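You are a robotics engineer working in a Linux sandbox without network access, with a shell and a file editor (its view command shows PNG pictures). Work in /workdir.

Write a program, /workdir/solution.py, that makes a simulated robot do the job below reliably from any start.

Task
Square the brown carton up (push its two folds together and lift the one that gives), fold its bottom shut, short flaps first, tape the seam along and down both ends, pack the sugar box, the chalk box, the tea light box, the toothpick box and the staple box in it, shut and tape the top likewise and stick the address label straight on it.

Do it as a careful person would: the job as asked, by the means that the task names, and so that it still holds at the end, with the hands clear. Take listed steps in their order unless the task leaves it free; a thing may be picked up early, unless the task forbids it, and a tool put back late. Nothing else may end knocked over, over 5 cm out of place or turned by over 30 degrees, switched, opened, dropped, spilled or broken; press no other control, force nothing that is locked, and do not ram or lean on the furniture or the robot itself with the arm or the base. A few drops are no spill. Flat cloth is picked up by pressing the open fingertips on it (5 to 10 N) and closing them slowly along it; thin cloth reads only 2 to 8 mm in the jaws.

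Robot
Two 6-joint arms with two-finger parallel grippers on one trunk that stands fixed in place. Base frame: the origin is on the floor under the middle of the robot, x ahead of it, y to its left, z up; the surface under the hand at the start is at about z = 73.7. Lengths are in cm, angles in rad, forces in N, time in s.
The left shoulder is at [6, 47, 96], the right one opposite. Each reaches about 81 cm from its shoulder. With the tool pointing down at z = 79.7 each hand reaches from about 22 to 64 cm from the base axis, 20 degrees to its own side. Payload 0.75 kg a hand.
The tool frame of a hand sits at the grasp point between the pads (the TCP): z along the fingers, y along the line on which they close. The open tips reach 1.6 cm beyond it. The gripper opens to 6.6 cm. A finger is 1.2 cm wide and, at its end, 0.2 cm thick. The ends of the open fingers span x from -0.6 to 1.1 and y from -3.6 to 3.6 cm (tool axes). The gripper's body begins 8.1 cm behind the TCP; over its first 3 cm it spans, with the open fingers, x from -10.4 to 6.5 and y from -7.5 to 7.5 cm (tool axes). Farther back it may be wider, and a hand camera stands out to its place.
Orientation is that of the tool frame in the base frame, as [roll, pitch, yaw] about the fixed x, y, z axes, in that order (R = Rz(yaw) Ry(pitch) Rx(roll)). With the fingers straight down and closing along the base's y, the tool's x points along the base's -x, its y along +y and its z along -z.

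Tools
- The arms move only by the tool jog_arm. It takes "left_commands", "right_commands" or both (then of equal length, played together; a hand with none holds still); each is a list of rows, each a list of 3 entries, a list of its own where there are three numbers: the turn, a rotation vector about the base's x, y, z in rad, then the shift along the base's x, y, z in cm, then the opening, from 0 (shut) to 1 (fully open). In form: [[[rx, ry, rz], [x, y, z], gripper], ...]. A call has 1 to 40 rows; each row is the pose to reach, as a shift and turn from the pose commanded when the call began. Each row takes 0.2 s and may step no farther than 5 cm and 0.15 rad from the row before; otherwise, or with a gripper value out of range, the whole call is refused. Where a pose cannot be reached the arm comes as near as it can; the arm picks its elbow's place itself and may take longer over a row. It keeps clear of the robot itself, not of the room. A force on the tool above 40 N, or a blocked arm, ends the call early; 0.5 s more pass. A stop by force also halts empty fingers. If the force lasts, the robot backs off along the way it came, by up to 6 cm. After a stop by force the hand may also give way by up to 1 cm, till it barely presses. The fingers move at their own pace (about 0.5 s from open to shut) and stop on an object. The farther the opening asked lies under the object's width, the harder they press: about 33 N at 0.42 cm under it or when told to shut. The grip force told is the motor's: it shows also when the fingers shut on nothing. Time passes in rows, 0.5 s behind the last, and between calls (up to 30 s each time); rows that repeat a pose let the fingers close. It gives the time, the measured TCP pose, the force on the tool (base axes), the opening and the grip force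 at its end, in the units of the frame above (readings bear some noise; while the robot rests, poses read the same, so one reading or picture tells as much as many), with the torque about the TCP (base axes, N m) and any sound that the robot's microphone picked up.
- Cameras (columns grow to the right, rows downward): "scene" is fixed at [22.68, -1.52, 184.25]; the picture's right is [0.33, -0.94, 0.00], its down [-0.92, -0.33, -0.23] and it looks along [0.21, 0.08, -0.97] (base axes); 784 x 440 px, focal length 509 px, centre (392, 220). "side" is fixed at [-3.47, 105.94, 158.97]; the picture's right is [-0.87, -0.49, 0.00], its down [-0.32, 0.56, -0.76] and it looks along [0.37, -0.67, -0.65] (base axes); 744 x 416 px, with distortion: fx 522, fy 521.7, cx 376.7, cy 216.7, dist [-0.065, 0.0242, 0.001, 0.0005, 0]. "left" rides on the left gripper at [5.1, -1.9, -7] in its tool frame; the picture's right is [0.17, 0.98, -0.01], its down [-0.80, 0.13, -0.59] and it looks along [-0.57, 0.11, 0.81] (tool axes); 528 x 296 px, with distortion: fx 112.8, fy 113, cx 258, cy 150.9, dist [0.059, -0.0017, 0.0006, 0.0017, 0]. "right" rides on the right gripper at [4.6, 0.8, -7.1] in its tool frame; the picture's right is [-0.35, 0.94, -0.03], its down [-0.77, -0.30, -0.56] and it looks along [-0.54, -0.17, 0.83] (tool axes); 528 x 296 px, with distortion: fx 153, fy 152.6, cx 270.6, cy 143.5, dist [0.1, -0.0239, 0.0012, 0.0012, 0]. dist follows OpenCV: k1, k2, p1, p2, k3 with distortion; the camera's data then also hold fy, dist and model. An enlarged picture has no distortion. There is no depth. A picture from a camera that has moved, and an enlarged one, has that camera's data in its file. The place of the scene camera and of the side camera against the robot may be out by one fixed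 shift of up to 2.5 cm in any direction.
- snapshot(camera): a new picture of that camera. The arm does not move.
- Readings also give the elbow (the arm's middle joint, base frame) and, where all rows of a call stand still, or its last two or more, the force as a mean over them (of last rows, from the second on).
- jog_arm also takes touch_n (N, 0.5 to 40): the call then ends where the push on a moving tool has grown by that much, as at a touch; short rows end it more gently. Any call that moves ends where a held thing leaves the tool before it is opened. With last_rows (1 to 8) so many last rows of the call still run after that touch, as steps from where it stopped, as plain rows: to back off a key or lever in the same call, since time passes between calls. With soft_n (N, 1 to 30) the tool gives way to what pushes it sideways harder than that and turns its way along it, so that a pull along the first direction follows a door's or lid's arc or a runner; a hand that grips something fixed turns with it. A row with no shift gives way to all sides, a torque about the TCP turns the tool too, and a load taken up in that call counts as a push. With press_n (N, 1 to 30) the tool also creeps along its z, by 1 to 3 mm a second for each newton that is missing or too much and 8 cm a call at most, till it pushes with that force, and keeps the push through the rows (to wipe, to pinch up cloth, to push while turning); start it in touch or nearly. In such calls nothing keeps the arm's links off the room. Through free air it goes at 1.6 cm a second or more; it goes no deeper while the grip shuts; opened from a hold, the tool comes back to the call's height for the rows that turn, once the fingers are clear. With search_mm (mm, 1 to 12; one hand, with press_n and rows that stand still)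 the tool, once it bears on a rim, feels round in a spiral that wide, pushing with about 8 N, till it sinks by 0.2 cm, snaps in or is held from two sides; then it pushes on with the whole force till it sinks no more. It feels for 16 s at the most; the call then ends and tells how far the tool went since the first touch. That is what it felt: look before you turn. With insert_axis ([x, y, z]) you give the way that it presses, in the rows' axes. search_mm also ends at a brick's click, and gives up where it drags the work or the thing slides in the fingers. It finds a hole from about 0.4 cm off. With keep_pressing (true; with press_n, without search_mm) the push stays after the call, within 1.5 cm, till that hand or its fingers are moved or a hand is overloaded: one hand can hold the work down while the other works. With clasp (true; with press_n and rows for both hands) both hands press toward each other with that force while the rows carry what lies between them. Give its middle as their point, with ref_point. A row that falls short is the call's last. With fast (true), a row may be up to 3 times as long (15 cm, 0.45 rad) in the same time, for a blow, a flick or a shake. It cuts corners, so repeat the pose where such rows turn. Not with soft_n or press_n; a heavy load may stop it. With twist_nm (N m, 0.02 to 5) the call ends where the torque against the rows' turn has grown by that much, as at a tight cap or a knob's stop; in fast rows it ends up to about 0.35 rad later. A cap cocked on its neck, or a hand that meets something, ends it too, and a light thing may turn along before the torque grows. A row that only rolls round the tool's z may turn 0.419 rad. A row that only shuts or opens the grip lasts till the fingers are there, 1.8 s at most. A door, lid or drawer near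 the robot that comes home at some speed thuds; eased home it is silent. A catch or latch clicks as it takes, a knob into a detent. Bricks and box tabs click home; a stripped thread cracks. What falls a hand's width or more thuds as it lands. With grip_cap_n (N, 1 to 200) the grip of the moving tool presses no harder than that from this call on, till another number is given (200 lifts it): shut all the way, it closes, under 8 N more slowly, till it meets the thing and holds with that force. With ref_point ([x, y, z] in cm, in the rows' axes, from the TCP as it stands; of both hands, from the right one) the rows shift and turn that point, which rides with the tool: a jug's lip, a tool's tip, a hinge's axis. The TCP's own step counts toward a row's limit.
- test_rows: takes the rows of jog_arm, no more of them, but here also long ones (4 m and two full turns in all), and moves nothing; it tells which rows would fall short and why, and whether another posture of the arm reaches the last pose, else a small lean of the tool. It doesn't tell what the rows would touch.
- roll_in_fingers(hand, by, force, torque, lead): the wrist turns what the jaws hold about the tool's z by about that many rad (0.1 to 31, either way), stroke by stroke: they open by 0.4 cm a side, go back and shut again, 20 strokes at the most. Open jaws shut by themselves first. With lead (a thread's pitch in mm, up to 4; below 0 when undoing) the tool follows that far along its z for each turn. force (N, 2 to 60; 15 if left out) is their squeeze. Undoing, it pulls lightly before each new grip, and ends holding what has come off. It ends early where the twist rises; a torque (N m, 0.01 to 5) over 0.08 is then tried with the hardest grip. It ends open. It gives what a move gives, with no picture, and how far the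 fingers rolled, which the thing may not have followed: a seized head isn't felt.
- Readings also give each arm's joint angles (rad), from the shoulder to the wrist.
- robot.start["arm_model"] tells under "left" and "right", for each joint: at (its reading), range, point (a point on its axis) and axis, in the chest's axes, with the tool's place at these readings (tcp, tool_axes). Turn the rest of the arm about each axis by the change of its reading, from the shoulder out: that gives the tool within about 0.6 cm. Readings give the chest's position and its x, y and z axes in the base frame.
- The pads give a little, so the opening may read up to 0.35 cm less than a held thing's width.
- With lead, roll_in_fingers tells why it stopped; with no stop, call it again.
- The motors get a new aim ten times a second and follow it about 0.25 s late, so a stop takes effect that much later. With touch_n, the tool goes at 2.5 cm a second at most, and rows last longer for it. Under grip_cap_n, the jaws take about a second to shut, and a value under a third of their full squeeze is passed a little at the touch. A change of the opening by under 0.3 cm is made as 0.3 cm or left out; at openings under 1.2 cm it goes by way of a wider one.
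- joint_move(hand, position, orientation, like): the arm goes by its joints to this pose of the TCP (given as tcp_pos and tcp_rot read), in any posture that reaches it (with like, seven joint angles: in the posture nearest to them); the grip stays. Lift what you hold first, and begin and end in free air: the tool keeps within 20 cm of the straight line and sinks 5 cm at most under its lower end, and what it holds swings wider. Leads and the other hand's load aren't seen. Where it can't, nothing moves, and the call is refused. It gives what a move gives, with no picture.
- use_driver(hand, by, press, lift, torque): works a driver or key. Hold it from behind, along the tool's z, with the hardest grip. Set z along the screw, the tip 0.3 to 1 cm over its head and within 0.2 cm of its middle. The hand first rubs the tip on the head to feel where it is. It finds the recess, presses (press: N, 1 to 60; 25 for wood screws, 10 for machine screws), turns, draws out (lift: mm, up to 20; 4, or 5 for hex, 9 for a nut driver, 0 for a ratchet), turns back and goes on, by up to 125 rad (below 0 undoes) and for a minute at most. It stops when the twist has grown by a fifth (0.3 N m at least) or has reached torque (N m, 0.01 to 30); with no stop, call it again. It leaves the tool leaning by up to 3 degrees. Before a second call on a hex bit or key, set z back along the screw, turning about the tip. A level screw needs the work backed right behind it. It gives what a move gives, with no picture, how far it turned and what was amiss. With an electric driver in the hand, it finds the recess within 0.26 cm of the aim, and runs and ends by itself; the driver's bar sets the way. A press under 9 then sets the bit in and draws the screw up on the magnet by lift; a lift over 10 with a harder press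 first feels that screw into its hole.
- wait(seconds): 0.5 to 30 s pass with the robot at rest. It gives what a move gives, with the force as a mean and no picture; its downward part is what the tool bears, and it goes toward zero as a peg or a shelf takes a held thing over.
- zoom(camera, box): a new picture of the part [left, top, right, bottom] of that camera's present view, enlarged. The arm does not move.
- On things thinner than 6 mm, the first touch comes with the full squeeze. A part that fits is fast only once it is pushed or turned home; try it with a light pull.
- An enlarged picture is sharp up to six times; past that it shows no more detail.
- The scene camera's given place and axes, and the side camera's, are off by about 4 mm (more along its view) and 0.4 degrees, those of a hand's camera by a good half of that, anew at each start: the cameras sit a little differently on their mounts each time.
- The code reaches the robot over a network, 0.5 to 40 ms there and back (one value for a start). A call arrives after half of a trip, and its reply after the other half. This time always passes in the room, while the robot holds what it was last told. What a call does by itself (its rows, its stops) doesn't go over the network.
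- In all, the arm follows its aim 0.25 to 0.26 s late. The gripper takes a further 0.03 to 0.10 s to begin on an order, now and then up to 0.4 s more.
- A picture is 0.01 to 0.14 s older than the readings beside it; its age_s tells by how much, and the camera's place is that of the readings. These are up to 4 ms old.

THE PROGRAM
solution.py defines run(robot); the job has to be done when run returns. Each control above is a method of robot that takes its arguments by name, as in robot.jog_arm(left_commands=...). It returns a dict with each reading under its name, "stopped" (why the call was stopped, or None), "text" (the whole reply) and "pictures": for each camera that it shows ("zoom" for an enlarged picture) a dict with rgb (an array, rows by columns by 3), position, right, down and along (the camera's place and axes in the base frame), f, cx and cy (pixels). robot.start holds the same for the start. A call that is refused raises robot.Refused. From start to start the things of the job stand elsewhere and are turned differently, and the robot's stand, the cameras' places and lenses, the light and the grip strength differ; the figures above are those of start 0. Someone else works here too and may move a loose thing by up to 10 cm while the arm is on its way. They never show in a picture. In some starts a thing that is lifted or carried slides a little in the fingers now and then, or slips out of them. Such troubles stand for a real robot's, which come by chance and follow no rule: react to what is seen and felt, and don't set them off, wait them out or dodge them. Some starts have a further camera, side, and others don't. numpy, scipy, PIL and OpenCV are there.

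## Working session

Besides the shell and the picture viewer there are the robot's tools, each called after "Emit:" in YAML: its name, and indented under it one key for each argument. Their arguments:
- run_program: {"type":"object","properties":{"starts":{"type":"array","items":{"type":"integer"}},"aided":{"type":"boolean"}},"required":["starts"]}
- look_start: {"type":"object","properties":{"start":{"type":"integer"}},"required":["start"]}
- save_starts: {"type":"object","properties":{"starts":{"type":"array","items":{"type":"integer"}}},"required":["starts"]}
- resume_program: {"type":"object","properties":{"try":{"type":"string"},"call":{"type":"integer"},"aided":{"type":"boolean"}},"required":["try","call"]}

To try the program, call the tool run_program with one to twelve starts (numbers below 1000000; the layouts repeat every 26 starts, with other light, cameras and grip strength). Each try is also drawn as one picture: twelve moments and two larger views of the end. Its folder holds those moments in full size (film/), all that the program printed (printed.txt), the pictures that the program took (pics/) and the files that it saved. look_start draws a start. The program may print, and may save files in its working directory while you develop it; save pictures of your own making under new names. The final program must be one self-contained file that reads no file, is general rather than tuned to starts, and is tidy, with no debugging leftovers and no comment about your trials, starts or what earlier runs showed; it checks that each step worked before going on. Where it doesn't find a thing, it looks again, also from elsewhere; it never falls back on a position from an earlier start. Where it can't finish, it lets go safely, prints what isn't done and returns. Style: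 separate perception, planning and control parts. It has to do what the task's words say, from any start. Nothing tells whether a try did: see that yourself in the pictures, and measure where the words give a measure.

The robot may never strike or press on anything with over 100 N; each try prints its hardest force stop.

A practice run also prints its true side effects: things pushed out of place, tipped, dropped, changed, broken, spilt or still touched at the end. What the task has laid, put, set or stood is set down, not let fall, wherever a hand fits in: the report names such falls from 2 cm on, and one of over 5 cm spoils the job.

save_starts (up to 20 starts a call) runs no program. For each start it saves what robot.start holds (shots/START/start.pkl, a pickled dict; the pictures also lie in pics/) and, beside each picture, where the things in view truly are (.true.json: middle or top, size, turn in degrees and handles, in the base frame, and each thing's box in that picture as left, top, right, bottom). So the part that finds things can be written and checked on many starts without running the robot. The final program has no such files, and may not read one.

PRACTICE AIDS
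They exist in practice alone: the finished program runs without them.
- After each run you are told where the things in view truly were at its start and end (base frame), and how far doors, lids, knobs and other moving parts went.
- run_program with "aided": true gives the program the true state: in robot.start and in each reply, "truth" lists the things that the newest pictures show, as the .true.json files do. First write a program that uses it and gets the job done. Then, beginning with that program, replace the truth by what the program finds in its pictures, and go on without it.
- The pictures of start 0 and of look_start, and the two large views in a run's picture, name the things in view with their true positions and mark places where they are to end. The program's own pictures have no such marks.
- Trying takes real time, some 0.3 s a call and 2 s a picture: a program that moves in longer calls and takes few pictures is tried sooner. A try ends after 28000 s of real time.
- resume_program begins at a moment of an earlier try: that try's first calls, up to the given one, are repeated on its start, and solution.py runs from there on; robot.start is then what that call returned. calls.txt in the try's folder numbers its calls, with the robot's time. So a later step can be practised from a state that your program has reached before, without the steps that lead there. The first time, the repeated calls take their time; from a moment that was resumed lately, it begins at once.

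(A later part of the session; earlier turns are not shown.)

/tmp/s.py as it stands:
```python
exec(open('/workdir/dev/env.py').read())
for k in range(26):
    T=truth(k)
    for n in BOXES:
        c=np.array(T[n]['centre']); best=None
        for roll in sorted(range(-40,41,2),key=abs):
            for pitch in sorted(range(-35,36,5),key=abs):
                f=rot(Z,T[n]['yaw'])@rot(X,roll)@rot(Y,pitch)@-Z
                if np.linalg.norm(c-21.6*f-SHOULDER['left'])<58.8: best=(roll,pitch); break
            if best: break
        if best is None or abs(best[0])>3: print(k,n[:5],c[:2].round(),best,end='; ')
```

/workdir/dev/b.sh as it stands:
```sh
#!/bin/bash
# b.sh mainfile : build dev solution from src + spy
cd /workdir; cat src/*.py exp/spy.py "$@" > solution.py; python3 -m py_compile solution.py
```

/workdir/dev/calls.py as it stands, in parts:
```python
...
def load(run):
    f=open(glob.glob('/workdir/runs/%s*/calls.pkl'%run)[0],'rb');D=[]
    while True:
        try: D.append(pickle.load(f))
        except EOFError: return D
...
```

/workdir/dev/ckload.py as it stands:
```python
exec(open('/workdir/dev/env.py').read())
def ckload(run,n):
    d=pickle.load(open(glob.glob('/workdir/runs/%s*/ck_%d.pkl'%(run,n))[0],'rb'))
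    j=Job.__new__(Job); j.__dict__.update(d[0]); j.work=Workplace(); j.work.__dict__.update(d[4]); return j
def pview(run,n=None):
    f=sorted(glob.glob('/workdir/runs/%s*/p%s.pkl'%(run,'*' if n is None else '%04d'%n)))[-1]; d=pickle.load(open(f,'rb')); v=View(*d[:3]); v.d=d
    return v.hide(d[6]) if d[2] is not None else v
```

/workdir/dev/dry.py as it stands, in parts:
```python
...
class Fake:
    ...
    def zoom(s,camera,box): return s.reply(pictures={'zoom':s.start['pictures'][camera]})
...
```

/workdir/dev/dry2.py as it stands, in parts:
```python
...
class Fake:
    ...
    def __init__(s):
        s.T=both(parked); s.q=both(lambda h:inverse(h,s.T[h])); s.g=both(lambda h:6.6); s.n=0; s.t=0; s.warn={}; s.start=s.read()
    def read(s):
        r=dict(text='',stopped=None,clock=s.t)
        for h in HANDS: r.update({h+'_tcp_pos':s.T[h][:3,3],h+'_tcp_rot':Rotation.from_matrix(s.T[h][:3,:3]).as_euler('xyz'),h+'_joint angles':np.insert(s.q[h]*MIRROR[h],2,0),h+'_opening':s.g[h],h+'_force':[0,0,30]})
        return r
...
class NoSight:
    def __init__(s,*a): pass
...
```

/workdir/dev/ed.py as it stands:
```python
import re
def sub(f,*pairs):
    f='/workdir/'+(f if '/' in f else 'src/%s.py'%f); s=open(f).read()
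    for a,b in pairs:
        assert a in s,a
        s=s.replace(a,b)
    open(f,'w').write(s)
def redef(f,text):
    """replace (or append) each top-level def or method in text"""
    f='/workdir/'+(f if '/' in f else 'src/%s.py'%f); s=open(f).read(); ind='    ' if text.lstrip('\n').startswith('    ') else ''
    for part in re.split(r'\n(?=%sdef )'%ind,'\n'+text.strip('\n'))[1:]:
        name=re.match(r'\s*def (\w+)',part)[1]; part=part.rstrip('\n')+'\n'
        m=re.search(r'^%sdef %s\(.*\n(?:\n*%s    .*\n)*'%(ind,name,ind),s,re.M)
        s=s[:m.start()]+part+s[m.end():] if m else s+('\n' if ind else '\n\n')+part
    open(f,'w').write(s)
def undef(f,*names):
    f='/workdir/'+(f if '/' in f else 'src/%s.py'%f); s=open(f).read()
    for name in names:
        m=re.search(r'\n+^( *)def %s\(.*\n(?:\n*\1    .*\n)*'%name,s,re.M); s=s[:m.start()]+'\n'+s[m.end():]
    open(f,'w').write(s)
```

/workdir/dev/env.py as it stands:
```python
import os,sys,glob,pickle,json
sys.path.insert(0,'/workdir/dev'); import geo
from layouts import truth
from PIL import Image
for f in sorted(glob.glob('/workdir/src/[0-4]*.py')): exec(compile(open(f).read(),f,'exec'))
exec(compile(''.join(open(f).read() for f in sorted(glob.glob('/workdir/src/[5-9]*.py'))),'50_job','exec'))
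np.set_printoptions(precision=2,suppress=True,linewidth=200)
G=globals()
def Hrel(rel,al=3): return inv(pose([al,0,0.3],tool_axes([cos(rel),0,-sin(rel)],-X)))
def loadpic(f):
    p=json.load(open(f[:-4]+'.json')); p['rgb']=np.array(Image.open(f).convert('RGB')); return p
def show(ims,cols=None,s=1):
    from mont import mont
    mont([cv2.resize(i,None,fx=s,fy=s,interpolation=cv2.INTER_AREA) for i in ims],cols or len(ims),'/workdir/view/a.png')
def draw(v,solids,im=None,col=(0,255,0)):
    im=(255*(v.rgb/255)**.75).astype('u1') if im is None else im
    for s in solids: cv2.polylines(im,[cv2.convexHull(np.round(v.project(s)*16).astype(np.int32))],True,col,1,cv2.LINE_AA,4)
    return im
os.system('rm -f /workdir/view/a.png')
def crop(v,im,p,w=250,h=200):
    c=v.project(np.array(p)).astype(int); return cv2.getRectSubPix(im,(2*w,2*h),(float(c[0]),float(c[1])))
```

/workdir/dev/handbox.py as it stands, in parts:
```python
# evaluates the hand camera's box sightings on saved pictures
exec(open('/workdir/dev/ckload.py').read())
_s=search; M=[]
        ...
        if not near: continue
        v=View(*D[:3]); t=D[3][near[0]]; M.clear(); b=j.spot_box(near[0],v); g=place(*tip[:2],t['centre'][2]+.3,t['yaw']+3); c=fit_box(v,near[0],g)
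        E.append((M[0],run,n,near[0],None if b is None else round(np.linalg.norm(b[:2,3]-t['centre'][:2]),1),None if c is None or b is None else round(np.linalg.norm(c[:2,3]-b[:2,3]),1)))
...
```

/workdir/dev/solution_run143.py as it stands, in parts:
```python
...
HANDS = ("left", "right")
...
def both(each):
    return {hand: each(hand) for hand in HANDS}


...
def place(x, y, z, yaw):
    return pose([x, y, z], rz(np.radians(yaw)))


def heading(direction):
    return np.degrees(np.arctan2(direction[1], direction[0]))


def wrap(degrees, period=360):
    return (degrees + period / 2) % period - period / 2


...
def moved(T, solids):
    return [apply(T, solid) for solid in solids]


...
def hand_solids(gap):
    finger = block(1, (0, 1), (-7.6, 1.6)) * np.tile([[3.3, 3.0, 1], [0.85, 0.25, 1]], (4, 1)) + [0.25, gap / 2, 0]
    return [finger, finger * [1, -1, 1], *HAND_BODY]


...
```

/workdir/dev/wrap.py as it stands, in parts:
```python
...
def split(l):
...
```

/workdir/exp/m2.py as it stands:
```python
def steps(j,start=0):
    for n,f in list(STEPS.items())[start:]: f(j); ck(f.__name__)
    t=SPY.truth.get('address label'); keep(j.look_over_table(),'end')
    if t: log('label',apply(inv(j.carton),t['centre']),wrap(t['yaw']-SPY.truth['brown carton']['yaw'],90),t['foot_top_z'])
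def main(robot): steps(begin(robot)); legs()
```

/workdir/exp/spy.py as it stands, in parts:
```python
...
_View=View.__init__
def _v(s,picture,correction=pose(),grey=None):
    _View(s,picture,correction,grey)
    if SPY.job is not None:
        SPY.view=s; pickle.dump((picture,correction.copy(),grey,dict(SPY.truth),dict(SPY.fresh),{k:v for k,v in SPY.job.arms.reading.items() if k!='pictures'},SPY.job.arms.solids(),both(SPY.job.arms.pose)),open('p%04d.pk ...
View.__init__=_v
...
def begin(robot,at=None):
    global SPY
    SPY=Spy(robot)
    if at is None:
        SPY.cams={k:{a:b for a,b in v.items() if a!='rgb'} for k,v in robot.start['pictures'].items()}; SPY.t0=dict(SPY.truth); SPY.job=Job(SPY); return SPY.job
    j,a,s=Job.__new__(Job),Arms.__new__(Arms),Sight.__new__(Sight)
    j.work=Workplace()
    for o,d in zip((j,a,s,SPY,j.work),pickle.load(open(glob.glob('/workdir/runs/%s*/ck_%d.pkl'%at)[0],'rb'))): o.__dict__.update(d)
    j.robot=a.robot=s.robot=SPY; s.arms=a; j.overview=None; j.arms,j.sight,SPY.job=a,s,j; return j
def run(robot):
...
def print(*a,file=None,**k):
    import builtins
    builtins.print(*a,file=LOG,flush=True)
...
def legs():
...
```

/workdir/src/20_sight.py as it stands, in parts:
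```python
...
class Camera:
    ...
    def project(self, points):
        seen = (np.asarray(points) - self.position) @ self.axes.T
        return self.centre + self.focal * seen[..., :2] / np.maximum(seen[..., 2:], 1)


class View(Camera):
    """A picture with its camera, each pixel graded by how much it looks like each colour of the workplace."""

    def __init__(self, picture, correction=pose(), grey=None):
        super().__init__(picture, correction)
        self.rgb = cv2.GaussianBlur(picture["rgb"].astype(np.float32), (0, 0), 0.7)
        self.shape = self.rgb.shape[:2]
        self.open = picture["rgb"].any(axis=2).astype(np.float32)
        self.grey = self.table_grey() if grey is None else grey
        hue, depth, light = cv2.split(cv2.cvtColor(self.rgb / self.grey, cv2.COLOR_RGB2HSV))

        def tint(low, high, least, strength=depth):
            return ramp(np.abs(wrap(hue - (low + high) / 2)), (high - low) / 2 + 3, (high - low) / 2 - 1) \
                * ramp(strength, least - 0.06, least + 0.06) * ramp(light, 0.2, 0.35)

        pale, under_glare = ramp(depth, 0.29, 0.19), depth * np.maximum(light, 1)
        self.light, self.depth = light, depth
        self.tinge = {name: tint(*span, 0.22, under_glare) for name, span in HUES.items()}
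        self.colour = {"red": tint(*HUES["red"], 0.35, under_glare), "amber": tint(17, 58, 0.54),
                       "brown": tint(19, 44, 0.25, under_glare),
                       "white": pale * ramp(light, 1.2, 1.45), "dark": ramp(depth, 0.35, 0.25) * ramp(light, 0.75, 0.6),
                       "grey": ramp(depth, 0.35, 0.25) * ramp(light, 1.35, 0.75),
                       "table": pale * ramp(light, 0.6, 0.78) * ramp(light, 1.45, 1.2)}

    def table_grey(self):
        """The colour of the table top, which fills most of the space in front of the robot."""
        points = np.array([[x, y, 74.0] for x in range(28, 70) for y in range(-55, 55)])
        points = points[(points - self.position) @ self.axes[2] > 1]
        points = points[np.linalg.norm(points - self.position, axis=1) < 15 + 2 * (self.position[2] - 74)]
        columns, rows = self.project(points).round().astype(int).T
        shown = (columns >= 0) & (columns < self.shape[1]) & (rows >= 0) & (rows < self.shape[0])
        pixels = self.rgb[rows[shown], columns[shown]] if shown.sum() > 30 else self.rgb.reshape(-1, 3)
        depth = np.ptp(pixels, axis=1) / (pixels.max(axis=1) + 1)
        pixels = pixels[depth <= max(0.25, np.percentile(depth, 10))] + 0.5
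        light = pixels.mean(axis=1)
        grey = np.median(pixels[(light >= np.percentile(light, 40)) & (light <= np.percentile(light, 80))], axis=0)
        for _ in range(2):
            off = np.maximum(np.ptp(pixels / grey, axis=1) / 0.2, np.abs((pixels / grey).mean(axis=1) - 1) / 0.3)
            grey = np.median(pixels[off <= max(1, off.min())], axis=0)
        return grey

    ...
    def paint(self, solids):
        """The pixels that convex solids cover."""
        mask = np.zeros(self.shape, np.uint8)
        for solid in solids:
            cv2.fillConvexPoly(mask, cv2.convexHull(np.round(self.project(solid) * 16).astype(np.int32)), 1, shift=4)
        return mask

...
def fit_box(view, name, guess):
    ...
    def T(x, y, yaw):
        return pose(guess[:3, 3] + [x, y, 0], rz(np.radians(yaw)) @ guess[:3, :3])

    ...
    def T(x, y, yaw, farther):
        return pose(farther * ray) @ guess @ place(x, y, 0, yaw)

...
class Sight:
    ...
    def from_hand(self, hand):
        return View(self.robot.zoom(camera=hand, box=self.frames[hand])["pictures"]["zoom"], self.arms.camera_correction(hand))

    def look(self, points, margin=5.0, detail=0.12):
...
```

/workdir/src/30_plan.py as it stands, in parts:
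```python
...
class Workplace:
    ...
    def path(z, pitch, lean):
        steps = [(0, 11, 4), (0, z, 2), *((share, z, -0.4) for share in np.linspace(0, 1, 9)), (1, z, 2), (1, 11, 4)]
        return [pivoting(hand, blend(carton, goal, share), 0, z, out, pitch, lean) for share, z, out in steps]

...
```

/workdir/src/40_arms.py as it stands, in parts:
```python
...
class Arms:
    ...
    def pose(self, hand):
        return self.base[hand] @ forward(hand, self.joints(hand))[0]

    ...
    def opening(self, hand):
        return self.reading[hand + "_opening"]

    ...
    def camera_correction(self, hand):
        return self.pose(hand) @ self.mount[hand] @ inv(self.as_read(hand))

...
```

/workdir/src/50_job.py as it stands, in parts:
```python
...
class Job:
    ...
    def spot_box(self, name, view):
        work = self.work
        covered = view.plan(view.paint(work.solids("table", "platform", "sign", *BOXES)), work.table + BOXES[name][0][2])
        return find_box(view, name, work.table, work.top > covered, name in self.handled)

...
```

View /workdir/view/a.png

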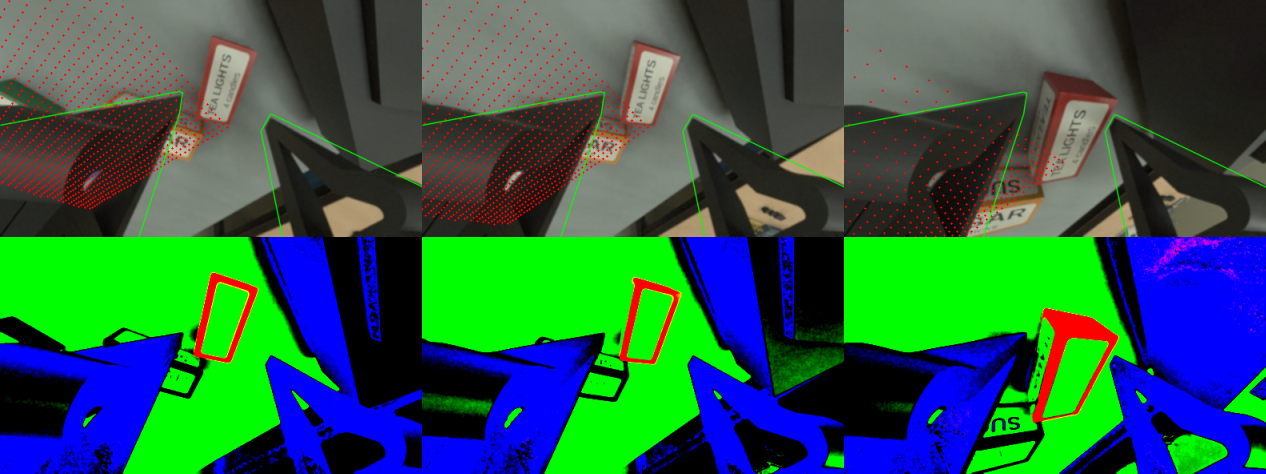

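```bash
cd /workdir && grep -n "from_hand\|View(" src/*.py dev/dry2.py | cut -c1-160; sed -n '/def solids/,/^$/p;/def camera_correction/,/^$/p;/def pose(/,/^$/p' src/40_arms.py; python3 - <<'E'
exec(open('/workdir/dev/ed.py').read())
sub('20_sight',('def __init__(self, picture, correction=pose(), grey=None):','def __init__(self, picture, correction=pose(), grey=None, fingers=()):'),
('self.table_grey() if grey','self.table_grey(self.paint(fingers)) if grey'),
('def table_grey(self):','def table_grey(self, covered):'),
('''(rows >= 0) & (rows < self.shape[0])
''','''(rows >= 0) & (rows < self.shape[0])
        shown[shown] = covered[rows[shown], columns[shown]] == 0
'''),
('else self.rgb.reshape(-1, 3)','else self.rgb[covered == 0]'),
('''        return View(self.robot.zoom(camera=hand, box=self.frames[hand])["pictures"]["zoom"], self.arms.camera_correction(hand))
''','''        arms, picture = self.arms, self.robot.zoom(camera=hand, box=self.frames[hand])["pictures"]["zoom"]
        return View(picture, arms.camera_correction(hand), fingers=moved(arms.pose(hand), hand_solids(arms.opening(hand))[:2]))
'''))
sub('exp/spy.py',('def _v(s,picture,correction=pose(),grey=None):\n    _View(s,picture,correction,grey)','def _v(s,picture,correction=pose(),grey=None,fingers=()):\n    _View(s,picture,correction,grey,fingers)'))
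sub('dev/ckload.py',("v=View(*d[:3]); v.d=d","v=View(*d[:3],fing(d)); v.d=d"),("def pview(","""def fing(d):
    h=min(HANDS,key=lambda h:np.linalg.norm(d[7][h][:3,3]-d[0]['position'])); return moved(d[7][h],hand_solids(d[5][h+'_opening'])[:2]) if d[2] is None else ()
def pview("""))
sub('dev/handbox.py',('View(*D[:3])','View(*D[:3],fing(D))'))
E
cat > /tmp/a.py <<'E'
exec(open('/workdir/dev/ckload.py').read())
out=[]
for d in sorted(sum((glob.glob('/workdir/runs/%s_*'%r) for r in (139,140,141,142,148)),[]))[int(sys.argv[1])::2]:
    R={'left':[],'right':[]}
    for f in sorted(glob.glob(d+'/p0*.pkl')):
        if os.path.getsize(f)>7e5: continue
        D=pickle.load(open(f,'rb'))
        if D[2] is not None: continue
        h=min(HANDS,key=lambda h:np.linalg.norm(D[7][h][:3,3]-D[0]['position']))
        v=View.__new__(View); Camera.__init__(v,D[0],D[1]); v.rgb=cv2.GaussianBlur(D[0]['rgb'].astype('f4'),(0,0),.7); v.shape=v.rgb.shape[:2]
        R[h].append((int(f[-8:-4]),v.table_grey(v.paint(())),v.table_grey(v.paint(fing(D)))))
    for h,r in R.items():
        if not r: continue
        ref=np.median([x[2] for x in r],axis=0)
        out+=[(d.split('/')[-1],h,n,a/ref,b/ref) for n,a,b in r]
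pickle.dump(out,open('/tmp/g%s.pkl'%sys.argv[1],'wb'))
E
python3 /tmp/a.py 0 & python3 /tmp/a.py 1; wait; python3 - <<'E'
import pickle,numpy as np
np.set_printoptions(precision=2,suppress=True)
o=pickle.load(open('/tmp/g0.pkl','rb'))+pickle.load(open('/tmp/g1.pkl','rb')); print(len(o))
for k in(3,4): print(np.percentile([x[k].mean() for x in o],[0,.3,1,5,50,95,99,100]),np.percentile([np.ptp(x[k])/x[k].mean() for x in o],[50,95,99,100]))
print(np.percentile([(x[4]/x[3]).mean() for x in o],[0,1,5,50,95,99,100]))
for x in sorted(o,key=lambda x:x[4].mean())[:8]+sorted(o,key=lambda x:x[4].mean())[-5:]+sorted(o,key=lambda x:np.ptp(x[4])/x[4].mean())[-5:]: print(*x)
E
```

```text
src/20_sight.py:25:class View(Camera):
src/20_sight.py:390:        self.grey = View(self.picture).grey
src/20_sight.py:393:    def from_hand(self, hand):
src/20_sight.py:394:        return View(self.robot.zoom(camera=hand, box=self.frames[hand])["pictures"]["zoom"], self.arms.camera_correction(hand))
src/20_sight.py:415:        return View(whole, self.correction, self.grey).hide(self.arms.solids())
src/50_job.py:94:            view = self.sight.from_hand(hand)
src/50_job.py:141:            looks.append((self.arms.joints(hand), self.sight.from_hand(hand).hide([apply(self.work.gun, GUN_ROLL)], 2)))
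src/50_job.py:189:            hovering, view = grasp, self.sight.from_hand("left")
src/50_job.py:200:        seen = fit_box(self.sight.from_hand("left"), name, boxes[name])
src/52_job_tape.py:44:        seen = fit_lying_gun(self.sight.from_hand("right"), work.gun)
    def pose(self, hand):
        return self.base[hand] @ forward(hand, self.joints(hand))[0]

    def camera_correction(self, hand):
        return self.pose(hand) @ self.mount[hand] @ inv(self.as_read(hand))

    def solids(self):
        return [apply(self.base[hand], solid) for hand in HANDS
                for solid in arm_solids(hand, self.joints(hand), self.opening(hand))]

1112
[0.24 0.25 0.33 0.86 1.   1.1  1.14 1.64] [0.01 0.02 0.09 0.2 ]
[0.46 0.77 0.83 0.89 1.   1.1  1.14 1.64] [0.01 0.02 0.02 0.16]
[0.96 0.98 0.99 1.   1.02 2.79 3.97]
140_start1002 right 629 [0.27 0.23 0.22] [0.46 0.45 0.46]
148_start1033 left 458 [0.36 0.33 0.33] [0.71 0.66 0.61]
148_start1033 left 393 [0.35 0.33 0.33] [0.7  0.67 0.65]
148_start1033 left 418 [0.33 0.31 0.3 ] [0.8  0.77 0.74]
141_start1009 left 81 [0.81 0.8  0.8 ] [0.78 0.78 0.77]
140_start1008 left 405 [0.75 0.75 0.74] [0.81 0.79 0.79]
140_start1001 left 337 [0.83 0.83 0.82] [0.81 0.8  0.79]
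140_start1000 left 315 [0.82 0.81 0.81] [0.82 0.81 0.81]
141_start1011 left 34 [1.17 1.18 1.19] [1.17 1.18 1.19]
148_start1038 left 13 [1.19 1.2  1.21] [1.19 1.2  1.21]
148_start1035 left 83 [0.75 0.75 0.75] [1.41 1.33 1.22]
141_start1009 left 19 [1.7  1.62 1.55] [1.71 1.62 1.55]
141_start1009 left 28 [1.72 1.64 1.57] [1.72 1.64 1.57]
148_start1033 left 418 [0.33 0.31 0.3 ] [0.8  0.77 0.74]
141_start1009 left 28 [1.72 1.64 1.57] [1.72 1.64 1.57]
141_start1009 left 19 [1.7  1.62 1.55] [1.71 1.62 1.55]
148_start1035 left 83 [0.75 0.75 0.75] [1.41 1.33 1.22]
148_start1033 left 458 [0.36 0.33 0.33] [0.71 0.66 0.61]
```

```bash
cd /workdir && cat > /tmp/a.py <<'E'
exec(open('/workdir/dev/ckload.py').read())
ims=[]
for r,n in (('141_start1009',19),('148_start1035',83),('140_start1002',629)):
    v=pview(r,n); print(n,v.grey)
    im=draw(v,[])
    P=np.array([[x,y,74.] for x in range(28,70) for y in range(-55,55)]); P=P[(P-v.position)@v.axes[2]>1]; P=P[np.linalg.norm(P-v.position,axis=1)<15+2*(v.position[2]-74)]
    for c in v.project(P).round().astype(int): cv2.circle(im,tuple(map(int,c)),0,(255,0,0),-1)
    ims.append(im)
show(ims,3,.8)
E
python3 /tmp/a.py
```

```text
19 [165.89 152.25 137.52]
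83 [148.05 150.2  132.92]
629 [49.25 49.   49.38]
```

View /workdir/view/a.png

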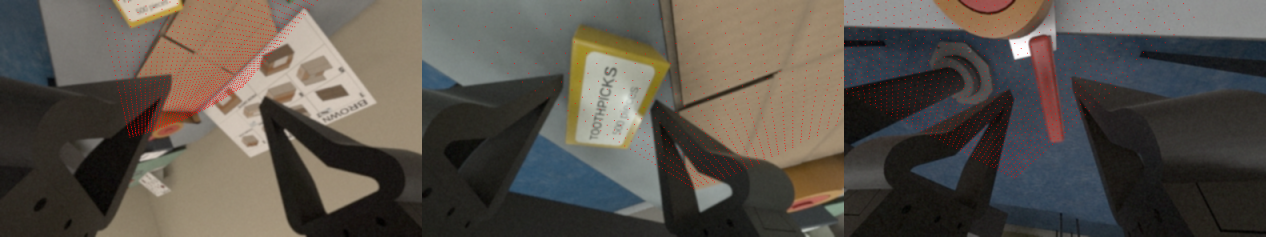

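```bash
cd /workdir && python3 - <<'E'
exec(open('/workdir/dev/ed.py').read())
redef('20_sight','''    def from_hand(self, hand):
        """A hand camera's view. Where little of the table shows in it, the camera's earlier views tell the table's grey."""
        arms, picture = self.arms, self.robot.zoom(camera=hand, box=self.frames[hand])["pictures"]["zoom"]
        correction, greys = arms.camera_correction(hand), self.hand_greys[hand]
        greys.append(View(picture, correction, fingers=moved(arms.pose(hand), hand_solids(arms.opening(hand))[:2])).grey)
        usual = np.median(greys, axis=0)
        return View(picture, correction, np.clip(greys[-1], 0.8 * usual, 1.2 * usual))
''')
sub('20_sight',('        self.grey = View(self.picture).grey\n','        self.grey, self.hand_greys = View(self.picture).grey, both(lambda _: [])\n'))
sub('exp/spy.py',("    if SPY.job is not None:\n        SPY.view=s;","    if SPY.job is not None and not(grey is not None and picture is _v.__dict__.get('pic')):\n        _v.pic=picture; SPY.view=s;"),
("j.overview=None;","j.overview=None; s.__dict__.setdefault('hand_greys',both(lambda _:[]));"))
E
cat > /tmp/a.py <<'E'
exec(open('/workdir/dev/ckload.py').read())
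ims=[]; name='tea light box'
for n in (384,386,388,390,393,396,418,458):
  for k in (0,1):
    v=pview('148_start1033',n); t=v.d[3][name]; T=place(*t['centre'],t['yaw'])
    if k: v=View(*v.d[:2],np.clip(v.grey,.8*np.array([98,107,97]),200))
    f=fit_box(v,name,T)
    j=ckload('148_start1033',280); j.work.carton=[]
    g=j.spot_box(name,v)
    if k==0 or n in(393,418,458): print(n,v.grey.round(),*[None if F is None else ((F[:2,3]-T[:2,3]).round(1),round(wrap(heading(F[:3,0])-t['yaw'],180))) for F in(f,g)])
E
python3 /tmp/a.py; python3 dev/handbox.py 148 | cut -c1-400
```

```text
384 [ 95. 104.  93.] (array([-0.5,  0.7]), 1) (array([-0.6,  0.7]), 1)
103
0.68 148_start1033 67 staple box 0.9 0.2
0.72 148_start1040 376 tea light box 1.0 0.1
0.74 148_start1036 466 chalk box 0.6 0.1
0.77 148_start1035 101 chalk box 0.2 0.3
0.79 148_start1035 485 chalk box 0.4 0.2
0.80 148_start1035 416 tea light box 0.3 0.0
0.81 148_start1031 418 chalk box 0.5 0.4
0.81 148_start1029 482 staple box 0.3 0.1
0.81 148_start1036 519 staple box 0.3 0.1
0.81 148_start1036 486 chalk box 0.1 0.0
[]Traceback (most recent call last):
  File "/tmp/a.py", line 6, in <module>
    if k: v=View(*v.d[:2],np.clip(v.grey,.8*np.array([98,107,97]),200))
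            ~~~~^^^^^^^^^^^^^^^^^^^^^^^^^^^^^^^^^^^^^^^^^^^^^^^^^^^^^^^
  File "/workdir/src/20_sight.py", line 34, in __init__
    hue, depth, light = cv2.split(cv2.cvtColor(self.rgb / self.grey, cv2.COLOR_RGB2HSV))
                                  ~~~~~~~~~~~~^^^^^^^^^^^^^^^^^^^^^^^^^^^^^^^^^^^^^^^^^
cv2.error: OpenCV(4.12.0) /io/opencv/modules/imgproc/src/color.simd_helpers.hpp:94: error: (-2:Unspecified error) in function 'cv::impl::{anonymous}::CvtHelper<VScn, VDcn, VDepth, sizePolicy>::CvtHelper(cv::InputArray, cv::OutputArray, int) [with VScn = cv::impl::{anonymous}::Set<3, 4>; VDcn = cv::impl::{anonymous}::Set<3>; VDepth = cv::impl::{anonymous}::Set<0, 5>; cv::impl::{anonymous}::SizePolicy sizePolicy = cv::impl::<unnamed>::NONE; cv::InputArray = const cv::_InputArray&; cv::OutputArray = const cv::_OutputArray&]'
> Unsupported depth of input image:
>     'VDepth::contains(depth)'
> where
>     'depth' is 6 (CV_64F)
```

```bash
cd /workdir && sed -i "s/np.array(\[98,107,97\])/np.array([98,107,97],'f4')/" /tmp/a.py && python3 /tmp/a.py; cat > exp/m3.py <<'E'
def main(robot): steps(begin(robot,('148_start1033',280)),4); legs()
E
dev/b.sh exp/m2.py exp/m3.py; python3 dev/dry2.py 'whole(j)' 1 | tail -3; grep -n "second end" -B22 -A8 src/32_plan_tape.py | cut -d- -f2- | cut -c1-170
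```

```text
384 [ 95. 104.  93.] (array([-0.5,  0.7]), 1) (array([-0.6,  0.7]), 1)
386 [ 97. 107.  96.] (array([-0.5,  0.6]), 0) (array([-0.5,  0.7]), 0)
388 [ 97. 107.  96.] (array([-0.7,  0.8]), 1) (array([-0.7,  0.8]), 1)
390 [ 92. 101.  91.] (array([-0.5,  0.7]), 1) (array([-0.5,  0.8]), 1)
393 [68. 71. 62.] (array([-0.5,  0.6]), 1) (array([-0.5,  0.7]), 1)
393 [78. 86. 78.] (array([-0.5,  0.7]), 1) (array([-0.5,  0.7]), 1)
396 [103. 113. 101.] (array([-0.6,  0.8]), 1) (array([-0.6,  0.8]), 2)
418 [78. 82. 71.] (array([-0.5,  0.7]), 1) (array([-0.5,  0.7]), 1)
418 [78. 86. 78.] (array([-0.5,  0.7]), 1) (array([-0.5,  0.8]), 2)
458 [69. 70. 58.] (array([-0.5,  0.7]), 1) (array([-0.5,  0.7]), 1)
458 [78. 86. 78.] (array([-0.5,  0.7]), 1) (array([-0.5,  0.7]), 1)
h4 P47,-9,45 P49,-10,48 S41,6,53 b21 1 461 calls 1241s pack_box/l/tq=10.9


def crowds_bench(work, gun, spare=0.0):
    """Whether the lying gun, or the hand that takes it, would meet the carton at its bench."""
    return distance(apply(gun, lattice(GUN_BLOCKS, 2.5)), round_bench(work, 0)) < 2 + spare \
        or distance(apply(gun, [GUN_GRIP]), round_bench(work, 0)) < 11 + 2 * spare


def gun_spots(work, home, room=()):
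    """Free places, the nearest to a home first, where the gun can lie and be taken again."""
    points, blocks = lattice(GUN_BLOCKS, 2.5), work.solids("gun", "table")
    options = sorted(product(range(-24, 19, 2), range(-36, 13, 2), range(-60, 61, 12)),
                     key=lambda how: np.hypot(*how[:2]) + abs(how[2]) / 8)
    for x, y, turn in options:
        spot = pose([x, y, 0]) @ home @ GUN_MIDDLE @ place(0, 0, 0, turn) @ inv(GUN_MIDDLE)
        if distance(apply(spot, points), blocks) > 0.8 and distance(apply(spot, points), work.carton + list(room)) > 1.5 \
                and work.bears(moved(spot, [GUN_ROLL, GUN_ROLLER])) and free_to_lift(work, spot) \
                and clearance(gun_lift(work, spot), GUN_GAP, work.carton) > 2.5:
            yield spot


def tearing_off(tool, carton):
116:    """The right hand's way up from the carton's second end and back over it, on which the outstretched arm need not rise."""
    wrist = apply(tool, -HAND_LENGTH * Z)
    path = [pose(wrist, rot(carton[:3, 1], -angle)) @ pose(-wrist) @ tool for angle in range(8, 41, 8)]
    return path + [swung("right", path[-1], -by * carton[:3, 1]) for by in (5, 10, 15)]


def last_leg(work, carton, hold, room, torque):
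    """Points from over the seam's end round the edge and down the end wall; None if the hand lacks the room or the strength."""
    for skew, lean in product((4, 8, 12, 16), (96, 91, 86)):
        leg = [(11, ON_LID + 1.2, 14, 0), (13.6, 7.2, 60, skew), (ON_WALL + 1, 5, lean, skew), (ON_WALL, 5, lean, skew),
               (ON_WALL, 1.8, lean, skew)]
        path = [carton @ rolling(*point) @ hold for point in [(-1, ON_LID, 10, 0), *leg]]
        if clearance([raised(path[-1], -0.6)], 2.0, work.solids("carton", "gun"), gun_load(hold)) > room \
                and reachable("right", path, gun_burden(hold), torque=torque):
            return leg
    return None


def finishing_place(work, carton, hold, at_a_pinch=False):
135:    """The nearest place to which the carton can be pushed so that the gun reaches down its second end; None if there is none."""
    def workable(goal):
        return distance(apply(goal, body), others) > 1.2 and clearance([lid_hold(goal, 0)], 0.0, others) > 1 \
            and reachable("left", [lid_hold(goal, 3), lid_hold(goal, -2, 2)]) \
            and reachable("right", [pivoting("right", goal, 0, 2.5, 4, 50, 12)], margin=0.1)

    body, others = lattice([block(8, 11, LID)], 3), work.solids("carton", "table", "gun")
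    goals = [carton @ pose(rot(Z, curve * far / 2) @ (-far * Y), rot(Z, curve * far))
             for curve, far in product((0, -0.3, 0.3, -0.6, 0.6), range(2, 39))]
```

```bash
cd /workdir && sed -n '134,202p' src/32_plan_tape.py; sed -n '/    def roller(/,$p' src/52_job_tape.py
```

```text
def finishing_place(work, carton, hold, at_a_pinch=False):
    """The nearest place to which the carton can be pushed so that the gun reaches down its second end; None if there is none."""
    def workable(goal):
        return distance(apply(goal, body), others) > 1.2 and clearance([lid_hold(goal, 0)], 0.0, others) > 1 \
            and reachable("left", [lid_hold(goal, 3), lid_hold(goal, -2, 2)]) \
            and reachable("right", [pivoting("right", goal, 0, 2.5, 4, 50, 12)], margin=0.1)

    body, others = lattice([block(8, 11, LID)], 3), work.solids("carton", "table", "gun")
    goals = [carton @ pose(rot(Z, curve * far / 2) @ (-far * Y), rot(Z, curve * far))
             for curve, far in product((0, -0.3, 0.3, -0.6, 0.6), range(2, 39))]
    limits = [(1.5, 10.2), (1.5, 10.5), (1.5, 10.8)] + at_a_pinch * [(0.9, 10.8), (0.9, HOLDING_TORQUE)]
    return next((goal for limit, goal in product(limits, filter(workable, goals)) if last_leg(work, goal, hold, *limit)), None)


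def starting_places(work, carton):
    """Places for the carton, the handiest first, at which the tape can be begun and from which it can be finished."""
    def grid(ys, xs, yaws):
        return [place(x, y, carton[2, 3], yaw) for y, x, yaw in product(ys, xs, yaws)]

    def free(T):
        return distance(apply(T, body), work.solids("carton", "table")) > 1.5 and work.bears([drum(T[:2, 3], 4.5, (0,))])

    body = lattice([block(8, 11, LID)], 3)
    places = sorted(grid((1, 3.3, 5.6, 8), (36.8, 38.5), (45, 40, 35, 52, 59)), key=lambda T: apart(T, carton)) \
        + grid(range(-5, 9, 2), (40.5, 42.5), (45, 40, 35, 52)) + grid(range(10, 25, 2), (37, 34), (45, 40, 35, 30))
    for T in chain([carton], filter(free, places)):
        room, torque = (1.5, 10.75) if T is carton else (2.5, LIFTING_TORQUE)
        if first_leg(work, T, TAPING_HOLD, room, torque) and finishing_place(work, T, TAPING_HOLD) is not None:
            yield T


def inward_lift(work, gun, path):
    """The lifting path with the gun nearly level and, as far as the table under it is free, slanting away from the table's edge."""
    points, blocks = apply(gun, lattice(GUN_BLOCKS, 2.5)), work.solids("gun", "table")
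    drifts = sorted((far * rot(Z, bearing) @ X for far, bearing in product((14, 10, 6, 3), range(-75, 76, 15))),
                    key=lambda drift: -drift[0])
    drifts = [drift for drift in drifts
              if all(distance(points + share * drift, blocks) > min(1.5, distance(points, blocks)) for share in (0.2, 0.5, 1))]
    for drift, tilt in product(drifts + [0 * X], (20, 0)):
        slanted = [pose(share * drift) @ T @ nudged(0, 0, 0, 0, tilt * min(1, 3 * share), 0)
                   for T, share in zip(path, (0, 0.1, 0.4, 1))]
        steps = [blend(A, B, share) for A, B in zip(slanted, slanted[1:]) for share in (0.25, 0.5, 0.75, 1)]
        if reachable("right", steps, gun_burden(gun_grip(30)), 0.22, 10) and clearance(slanted[1:], 2.0, blocks) > 1.5:
            return slanted
    return path


def gun_tracks(work, goal):
    """Free ways over the table, the straightest first, along which the gun can slide to a goal."""
    points, blocks, shares = lattice(GUN_BLOCKS, 2.5), work.solids("gun", "table"), np.linspace(0, 1, 13)
    straight = [blend(work.gun @ GUN_MIDDLE, goal @ GUN_MIDDLE, share) @ inv(GUN_MIDDLE) for share in shares]
    for bulge in sorted(product(range(-12, 13, 4), range(-12, 13, 4), [0]), key=np.linalg.norm):
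        track = [pose(np.multiply(bulge, 4 * share * (1 - share))) @ T for share, T in zip(shares, straight)]
        rooms = [distance(apply(T, points), blocks) for T in track]
        if min(rooms) > min(1.2, rooms[0], rooms[-1]) - 0.1 and work.bears([apply(track[6], GUN_HUB)]):
            yield track


def gun_slide(work, goal):
    """The path on which the right hand slides the gun to a goal, by its handle or by the boss on its hub; None if there is none."""
    by_handle = [gun_grip(angle, 0, aside) for aside, angle in product((0, 1, -1), (80, 60))]
    by_boss = [at(GUN_BOSS + (0.85 * sin(pitch) - 0.4) * Z, rot(Z, turn) @ rot(Y, -pitch) @ DOWN)
               for pitch, turn in product((0, 10, 20), range(0, 360, 30))]
    for (margin, holds), track in product(((0.15, by_handle + by_boss), (0.02, by_handle)), islice(gun_tracks(work, goal), 4)):
        for hold in holds:
            path = [backed(track[0] @ hold, 7), *(T @ hold for T in track), backed(track[-1] @ hold, 7)]
            if reachable("right", path, margin=margin) and clearance(path, GUN_GAP, work.solids("gun", "table")) > 0.6:
                return path
    return None
    def roller(self):
        return apply(inv(self.carton) @ self.held_gun(), ROLLER)

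    def see_held_gun(self):
        """Finds how the gun sits in the fingers now."""
        check(self.holds_gun(), "the tape gun has slipped out")
        hold = fit_held_gun(self.sight.look(moved(self.held_gun(), GUN_BLOCKS)), self.arms.pose("right"), self.gun_seat)
        if hold is not None:
            self.hold_gun(hold)

    def lay_gun(self, room):
        """Lays the gun that hangs from the fingers on the table, near its home but outside some room."""
        spot = first(gun_spots(self.work, self.gun_home, room), "there is no free place for the tape gun")
        arms, path = self.arms, gun_lift(self.work, spot)[::-1]
        self.hold_gun(gun_grip(25))
        self.travel(right=path, load=gun_load(self.gun_hold) + dangling_load(arms.aim["right"]))
        arms.go("right", path[1], speed=8)
        arms.burden["right"], arms.contact["right"] = (0.0, TIP), TIP
        with suppress(Halt):
            arms.go("right", [path[2], raised(path[3], 0.4)], speed=6, grip_cap_n=12)
        if arms.overshoot("right")[2] > 0.8:
            arms.go("right", raised(arms.pose("right"), 0.3), speed=4)
        self.work.gun, self.gun_hold = spot, None
        arms.go("right", gap=GUN_GAP, hold=3)
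        arms.go("right", backed(arms.aim["right"], 8), grip_cap_n=200)
        self.park()

    def move_gun(self, room=()):
        self.lift_gun()
        self.lay_gun(room)

    def put_gun(self, room=()):
        self.travel(right=[aloft(25, 90)])
        self.travel(right=[aloft(25, 20)])
        self.lay_gun(room)

    # Taping

    def taping(self, *points):
        return [self.carton @ gun @ self.gun_hold for gun in rolled(*points)]

    def roll(self, *points, push=0 * Z, speed=8):
        """Moves the gun through the points. True if tape was heard to come off the roll."""
        self.arms.go("right", self.taping(*points), push=self.carton[:3, :3] @ push, speed=speed, turn=20)
        return "rip" in self.arms.heard()

    def stick(self, points, inward, force, spare=0):
        """Feeds the roller in till it bears and the tape takes, and rolls it through the points.

        So many last points are spare, for when no tape has run till then. Returns the point where the roller ends.
        """
        def pressed(point):
            return np.add(point, [*(depth * inward[1:]), 0, 0])

        arms, way = self.arms, self.carton[:3, :3] @ inward
        depth, taken, heard = -0.7, False, []
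        while True:
            check(depth < 3, "the tape gun's roller found no hold")
            taken |= self.roll(pressed(points[0]), push=force * inward, speed=3) or arms.force("right") @ way < -9
            slack = arms.overshoot("right") @ way
            depth += max(0.3, slack)
            if slack < (0.3 if taken else -1.2):
                break
        needed = len(points) - spare - 2
        for start, end in zip(points, points[1:]):
            heard.append(self.roll(pressed(start), pressed(end), push=1.1 * force * inward, speed=2.5))
            depth += np.clip(arms.overshoot("right") @ way, 0, 0.7) + 0.3 * (not heard[-1])
            if len(heard) > needed and sum(heard) >= needed:
                return end
        raise Halt("the tape did not stick")

    def roll_along(self, start, end):
        self.roll((start, ON_LID + 0.8, 10, 0), speed=3)
        self.stick([(y, ON_LID, 10, 0) for y in np.linspace(start, end, 4)], -Z, 8)

    def press_lid(self, aside):
        self.arms.go("left", [lid_hold(self.carton, up, aside) for up in (3, 0)], push=0 * Z, speed=8)
        self.arms.go("left", push=-18 * Z)
        self.arms.bear("left", 15)

    def tape_first_half(self):
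        """Holds the long flaps shut while it tapes up the first end and along to the middle of the seam."""
        self.see_carton(FOLDED)
        arms, carton, leg = self.arms, self.carton, first_leg(self.work, self.carton, self.gun_hold, 1.0, HOLDING_TORQUE)
        check(leg, "the tape gun has no room at the carton's first end")
        above, (down, away) = (-17, 14, -35, leg[0][3]), seam_hold(carton)
        arms.gap["left"] = FULL_OPENING
        self.travel(left=down + away, right=self.taping(above, leg[0]))
        arms.go("left", down[2], push=-8 * Z, speed=6)
        arms.go("left", down[3], push=-18 * Z, speed=3)
        self.roll(above, np.add(leg[0], [-2.5, 3, 0, 0]))
        self.see_carton(SHUT)
        check(abs(apply(inv(self.carton), arms.tip("left"))[0]) < 2.8, "the fingers do not hold both long flaps")
        self.see_held_gun()
        check(travel_time(self.gun_hold, TAPING_HOLD, 2.2, 20) < 1, "the tape gun has slid in the fingers")
        self.gun_seat = pose(self.gun_hold[:3, 3], TAPING_HOLD[:3, :3])
        self.roll(np.add(leg[0], [-1.5, 0.3, 0, 0]))
        top = self.stick(leg + [np.add(leg[-1], [0, up, -2.5 * up, 0]) for up in (1, 2, 3)], Y, 5, 3)
        self.roll(np.add(top, [-0.8, -0.5, 0, 0]), speed=3)
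        self.roll(np.add(top, [-0.8, 0, 0, 0]), (-ON_WALL - 0.5, 7, -30, 0), (-8.5, ON_LID + 1.2, 10, 0))
        self.see_held_gun()
        self.roll_along(-8.5, -0.5)
        self.roll((self.roller()[1], ON_LID + 1.8, 10, 0))
        arms.go("left", away[0], push=0 * Z, speed=6)
        with suppress(FellShort):
            arms.go("left", away[-1])

    def tape_second_half(self):
        """Brings the carton to where the gun reaches its second end, tapes on and down that end, and tears the tape off."""
        arms, middle, leg = self.arms, self.roller()[1] + 1, None
        self.travel(left=[self.carton @ wall_push(7, 14), self.carton @ wall_push(0), lid_hold(self.carton, 0)])
        for _ in range(3):
            if leg is None:
                goal = finishing_place(self.work, self.carton, self.gun_hold, at_a_pinch=True)
                check(goal is not None, "there is no place where the tape gun reaches the carton's second end")
                self.push_carton(goal)
                leg = last_leg(self.work, self.carton, self.gun_hold, 0.8, HOLDING_TORQUE)
        check(leg, "the carton could not be pushed into the tape gun's reach")
        self.press_lid(5.8)
        self.roll_along(middle, 9.8)
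        arms.go("left", lid_hold(self.carton, 2), push=0 * Z, speed=6)
        arms.shift("left", self.carton[:3, :3] @ [3, -4, 1])
        self.roll(*leg[:3])
        self.press_lid(2)
        self.see_held_gun()
        self.roll(leg[2])
        self.stick([*np.linspace(*leg[3:], 3), np.add(leg[-1], [0, -0.6, 0, 0])], -Y, 5, 1)
        with suppress(FellShort):
            self.roll(np.add(leg[-1], [1, 0.6, 0, 0]), speed=4)
        arms.go("left", lid_hold(self.carton, 2, 2), push=0 * Z, speed=6)
        arms.go("left", lid_hold(self.carton, 20, 12))
        self.park("left")
        arms.go("right", tearing_off(arms.aim["right"], self.carton), speed=8)
        arms.draw_in("right")

    def tape_seam(self):
        self.see_carton(FOLDED)
        for _ in range(3):
            start = first(starting_places(self.work, self.carton), "there is no place where the carton can be taped")
            if start is self.carton:
                break
            self.slide_carton(start, FOLDED)
        self.take_gun()
        self.tape_first_half()
        self.tape_second_half()
        self.travel(right=[aloft(25, 90)])
        self.see_carton(SHUT)

    def tape(self, room):
        """Tapes the seam and lays the gun down, outside the room that the next step needs."""
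        for _ in range(2):
            self.persist(self.tape_seam)
            self.persist(lambda: self.holds_gun() and self.put_gun(room()), self.locate_gun)
            self.see_carton(SHUT)
            if tape_contrast(self.sight.look(self.work.carton), self.carton) > 0.06:
                return
        raise Halt("no tape shows on the seam")
```

```bash
cd /workdir && grep -n -B14 "no place where" runs/148_start1038/log.txt | cut -c1-200 | sed 's/ e \[[^]]*\]//g; s/|.* C\[/ C[/; s/  */ /g'; grep "held#" runs/148_start1038/log.txt
```

```text
498-#595 r [ 40.3 -0.7 104.3] F [-1 -4 6] o 2.2 C[42.4 5.2 78.3] -54 90
499- !595 heard: rip
500-#596 r [ 38.6 1.4 104.3] F [-1 -5 7] o 2.2 C[42.4 5.2 78.3] -54 90
501- !596 heard: rip
502---rRRR
503-#597 r [ 38.9 1.1 106.1] F [ 2 4 -8] o 2.2 C[42.4 5.2 78.3] -54 90
504-#598 l [32.1 6.5 85.9] F [ 1 -2 -3] o 6.6 C[42.4 5.2 78.3] -54 90
505-#599 l [27.4 12.9 96.1] F [ 2 -4 -1] o 6.6 C[42.4 5.2 78.3] -54 90
506-#600 l [25.3 16.2 93.6] F [ 1 0 -2] o 6.6 C[42.4 5.2 78.3] -54 90
507-#601 l [27.6 12.9 91.6] F [-2 3 0] o 6.6 C[42.4 5.2 78.3] -54 90
508-#602 l [29.5 10.5 79.6] F [-2 2 1] o 6.6 C[42.4 5.2 78.3] -54 90
509-#603 l [39.8 -3.1 79.7] F [-5 8 0] o 6.6 r [ 48.8 -12.5 105.9] F [ 4 4 -8] o 2.2 C[51.8 -8. 78.3] -51 90
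510-#604 l [38.9 -1.8 79.5] F [ 4 -6 -3] o 6.6 C[51.8 -8. 78.3] -51 90
511-#605 l [37.9 -0.7 91.7] F [ 0 0 -2] o 0.0 C[51.8 -8. 78.3] -51 90
512:Trying again: there is no place where the tape gun reaches the carton's second end.
```

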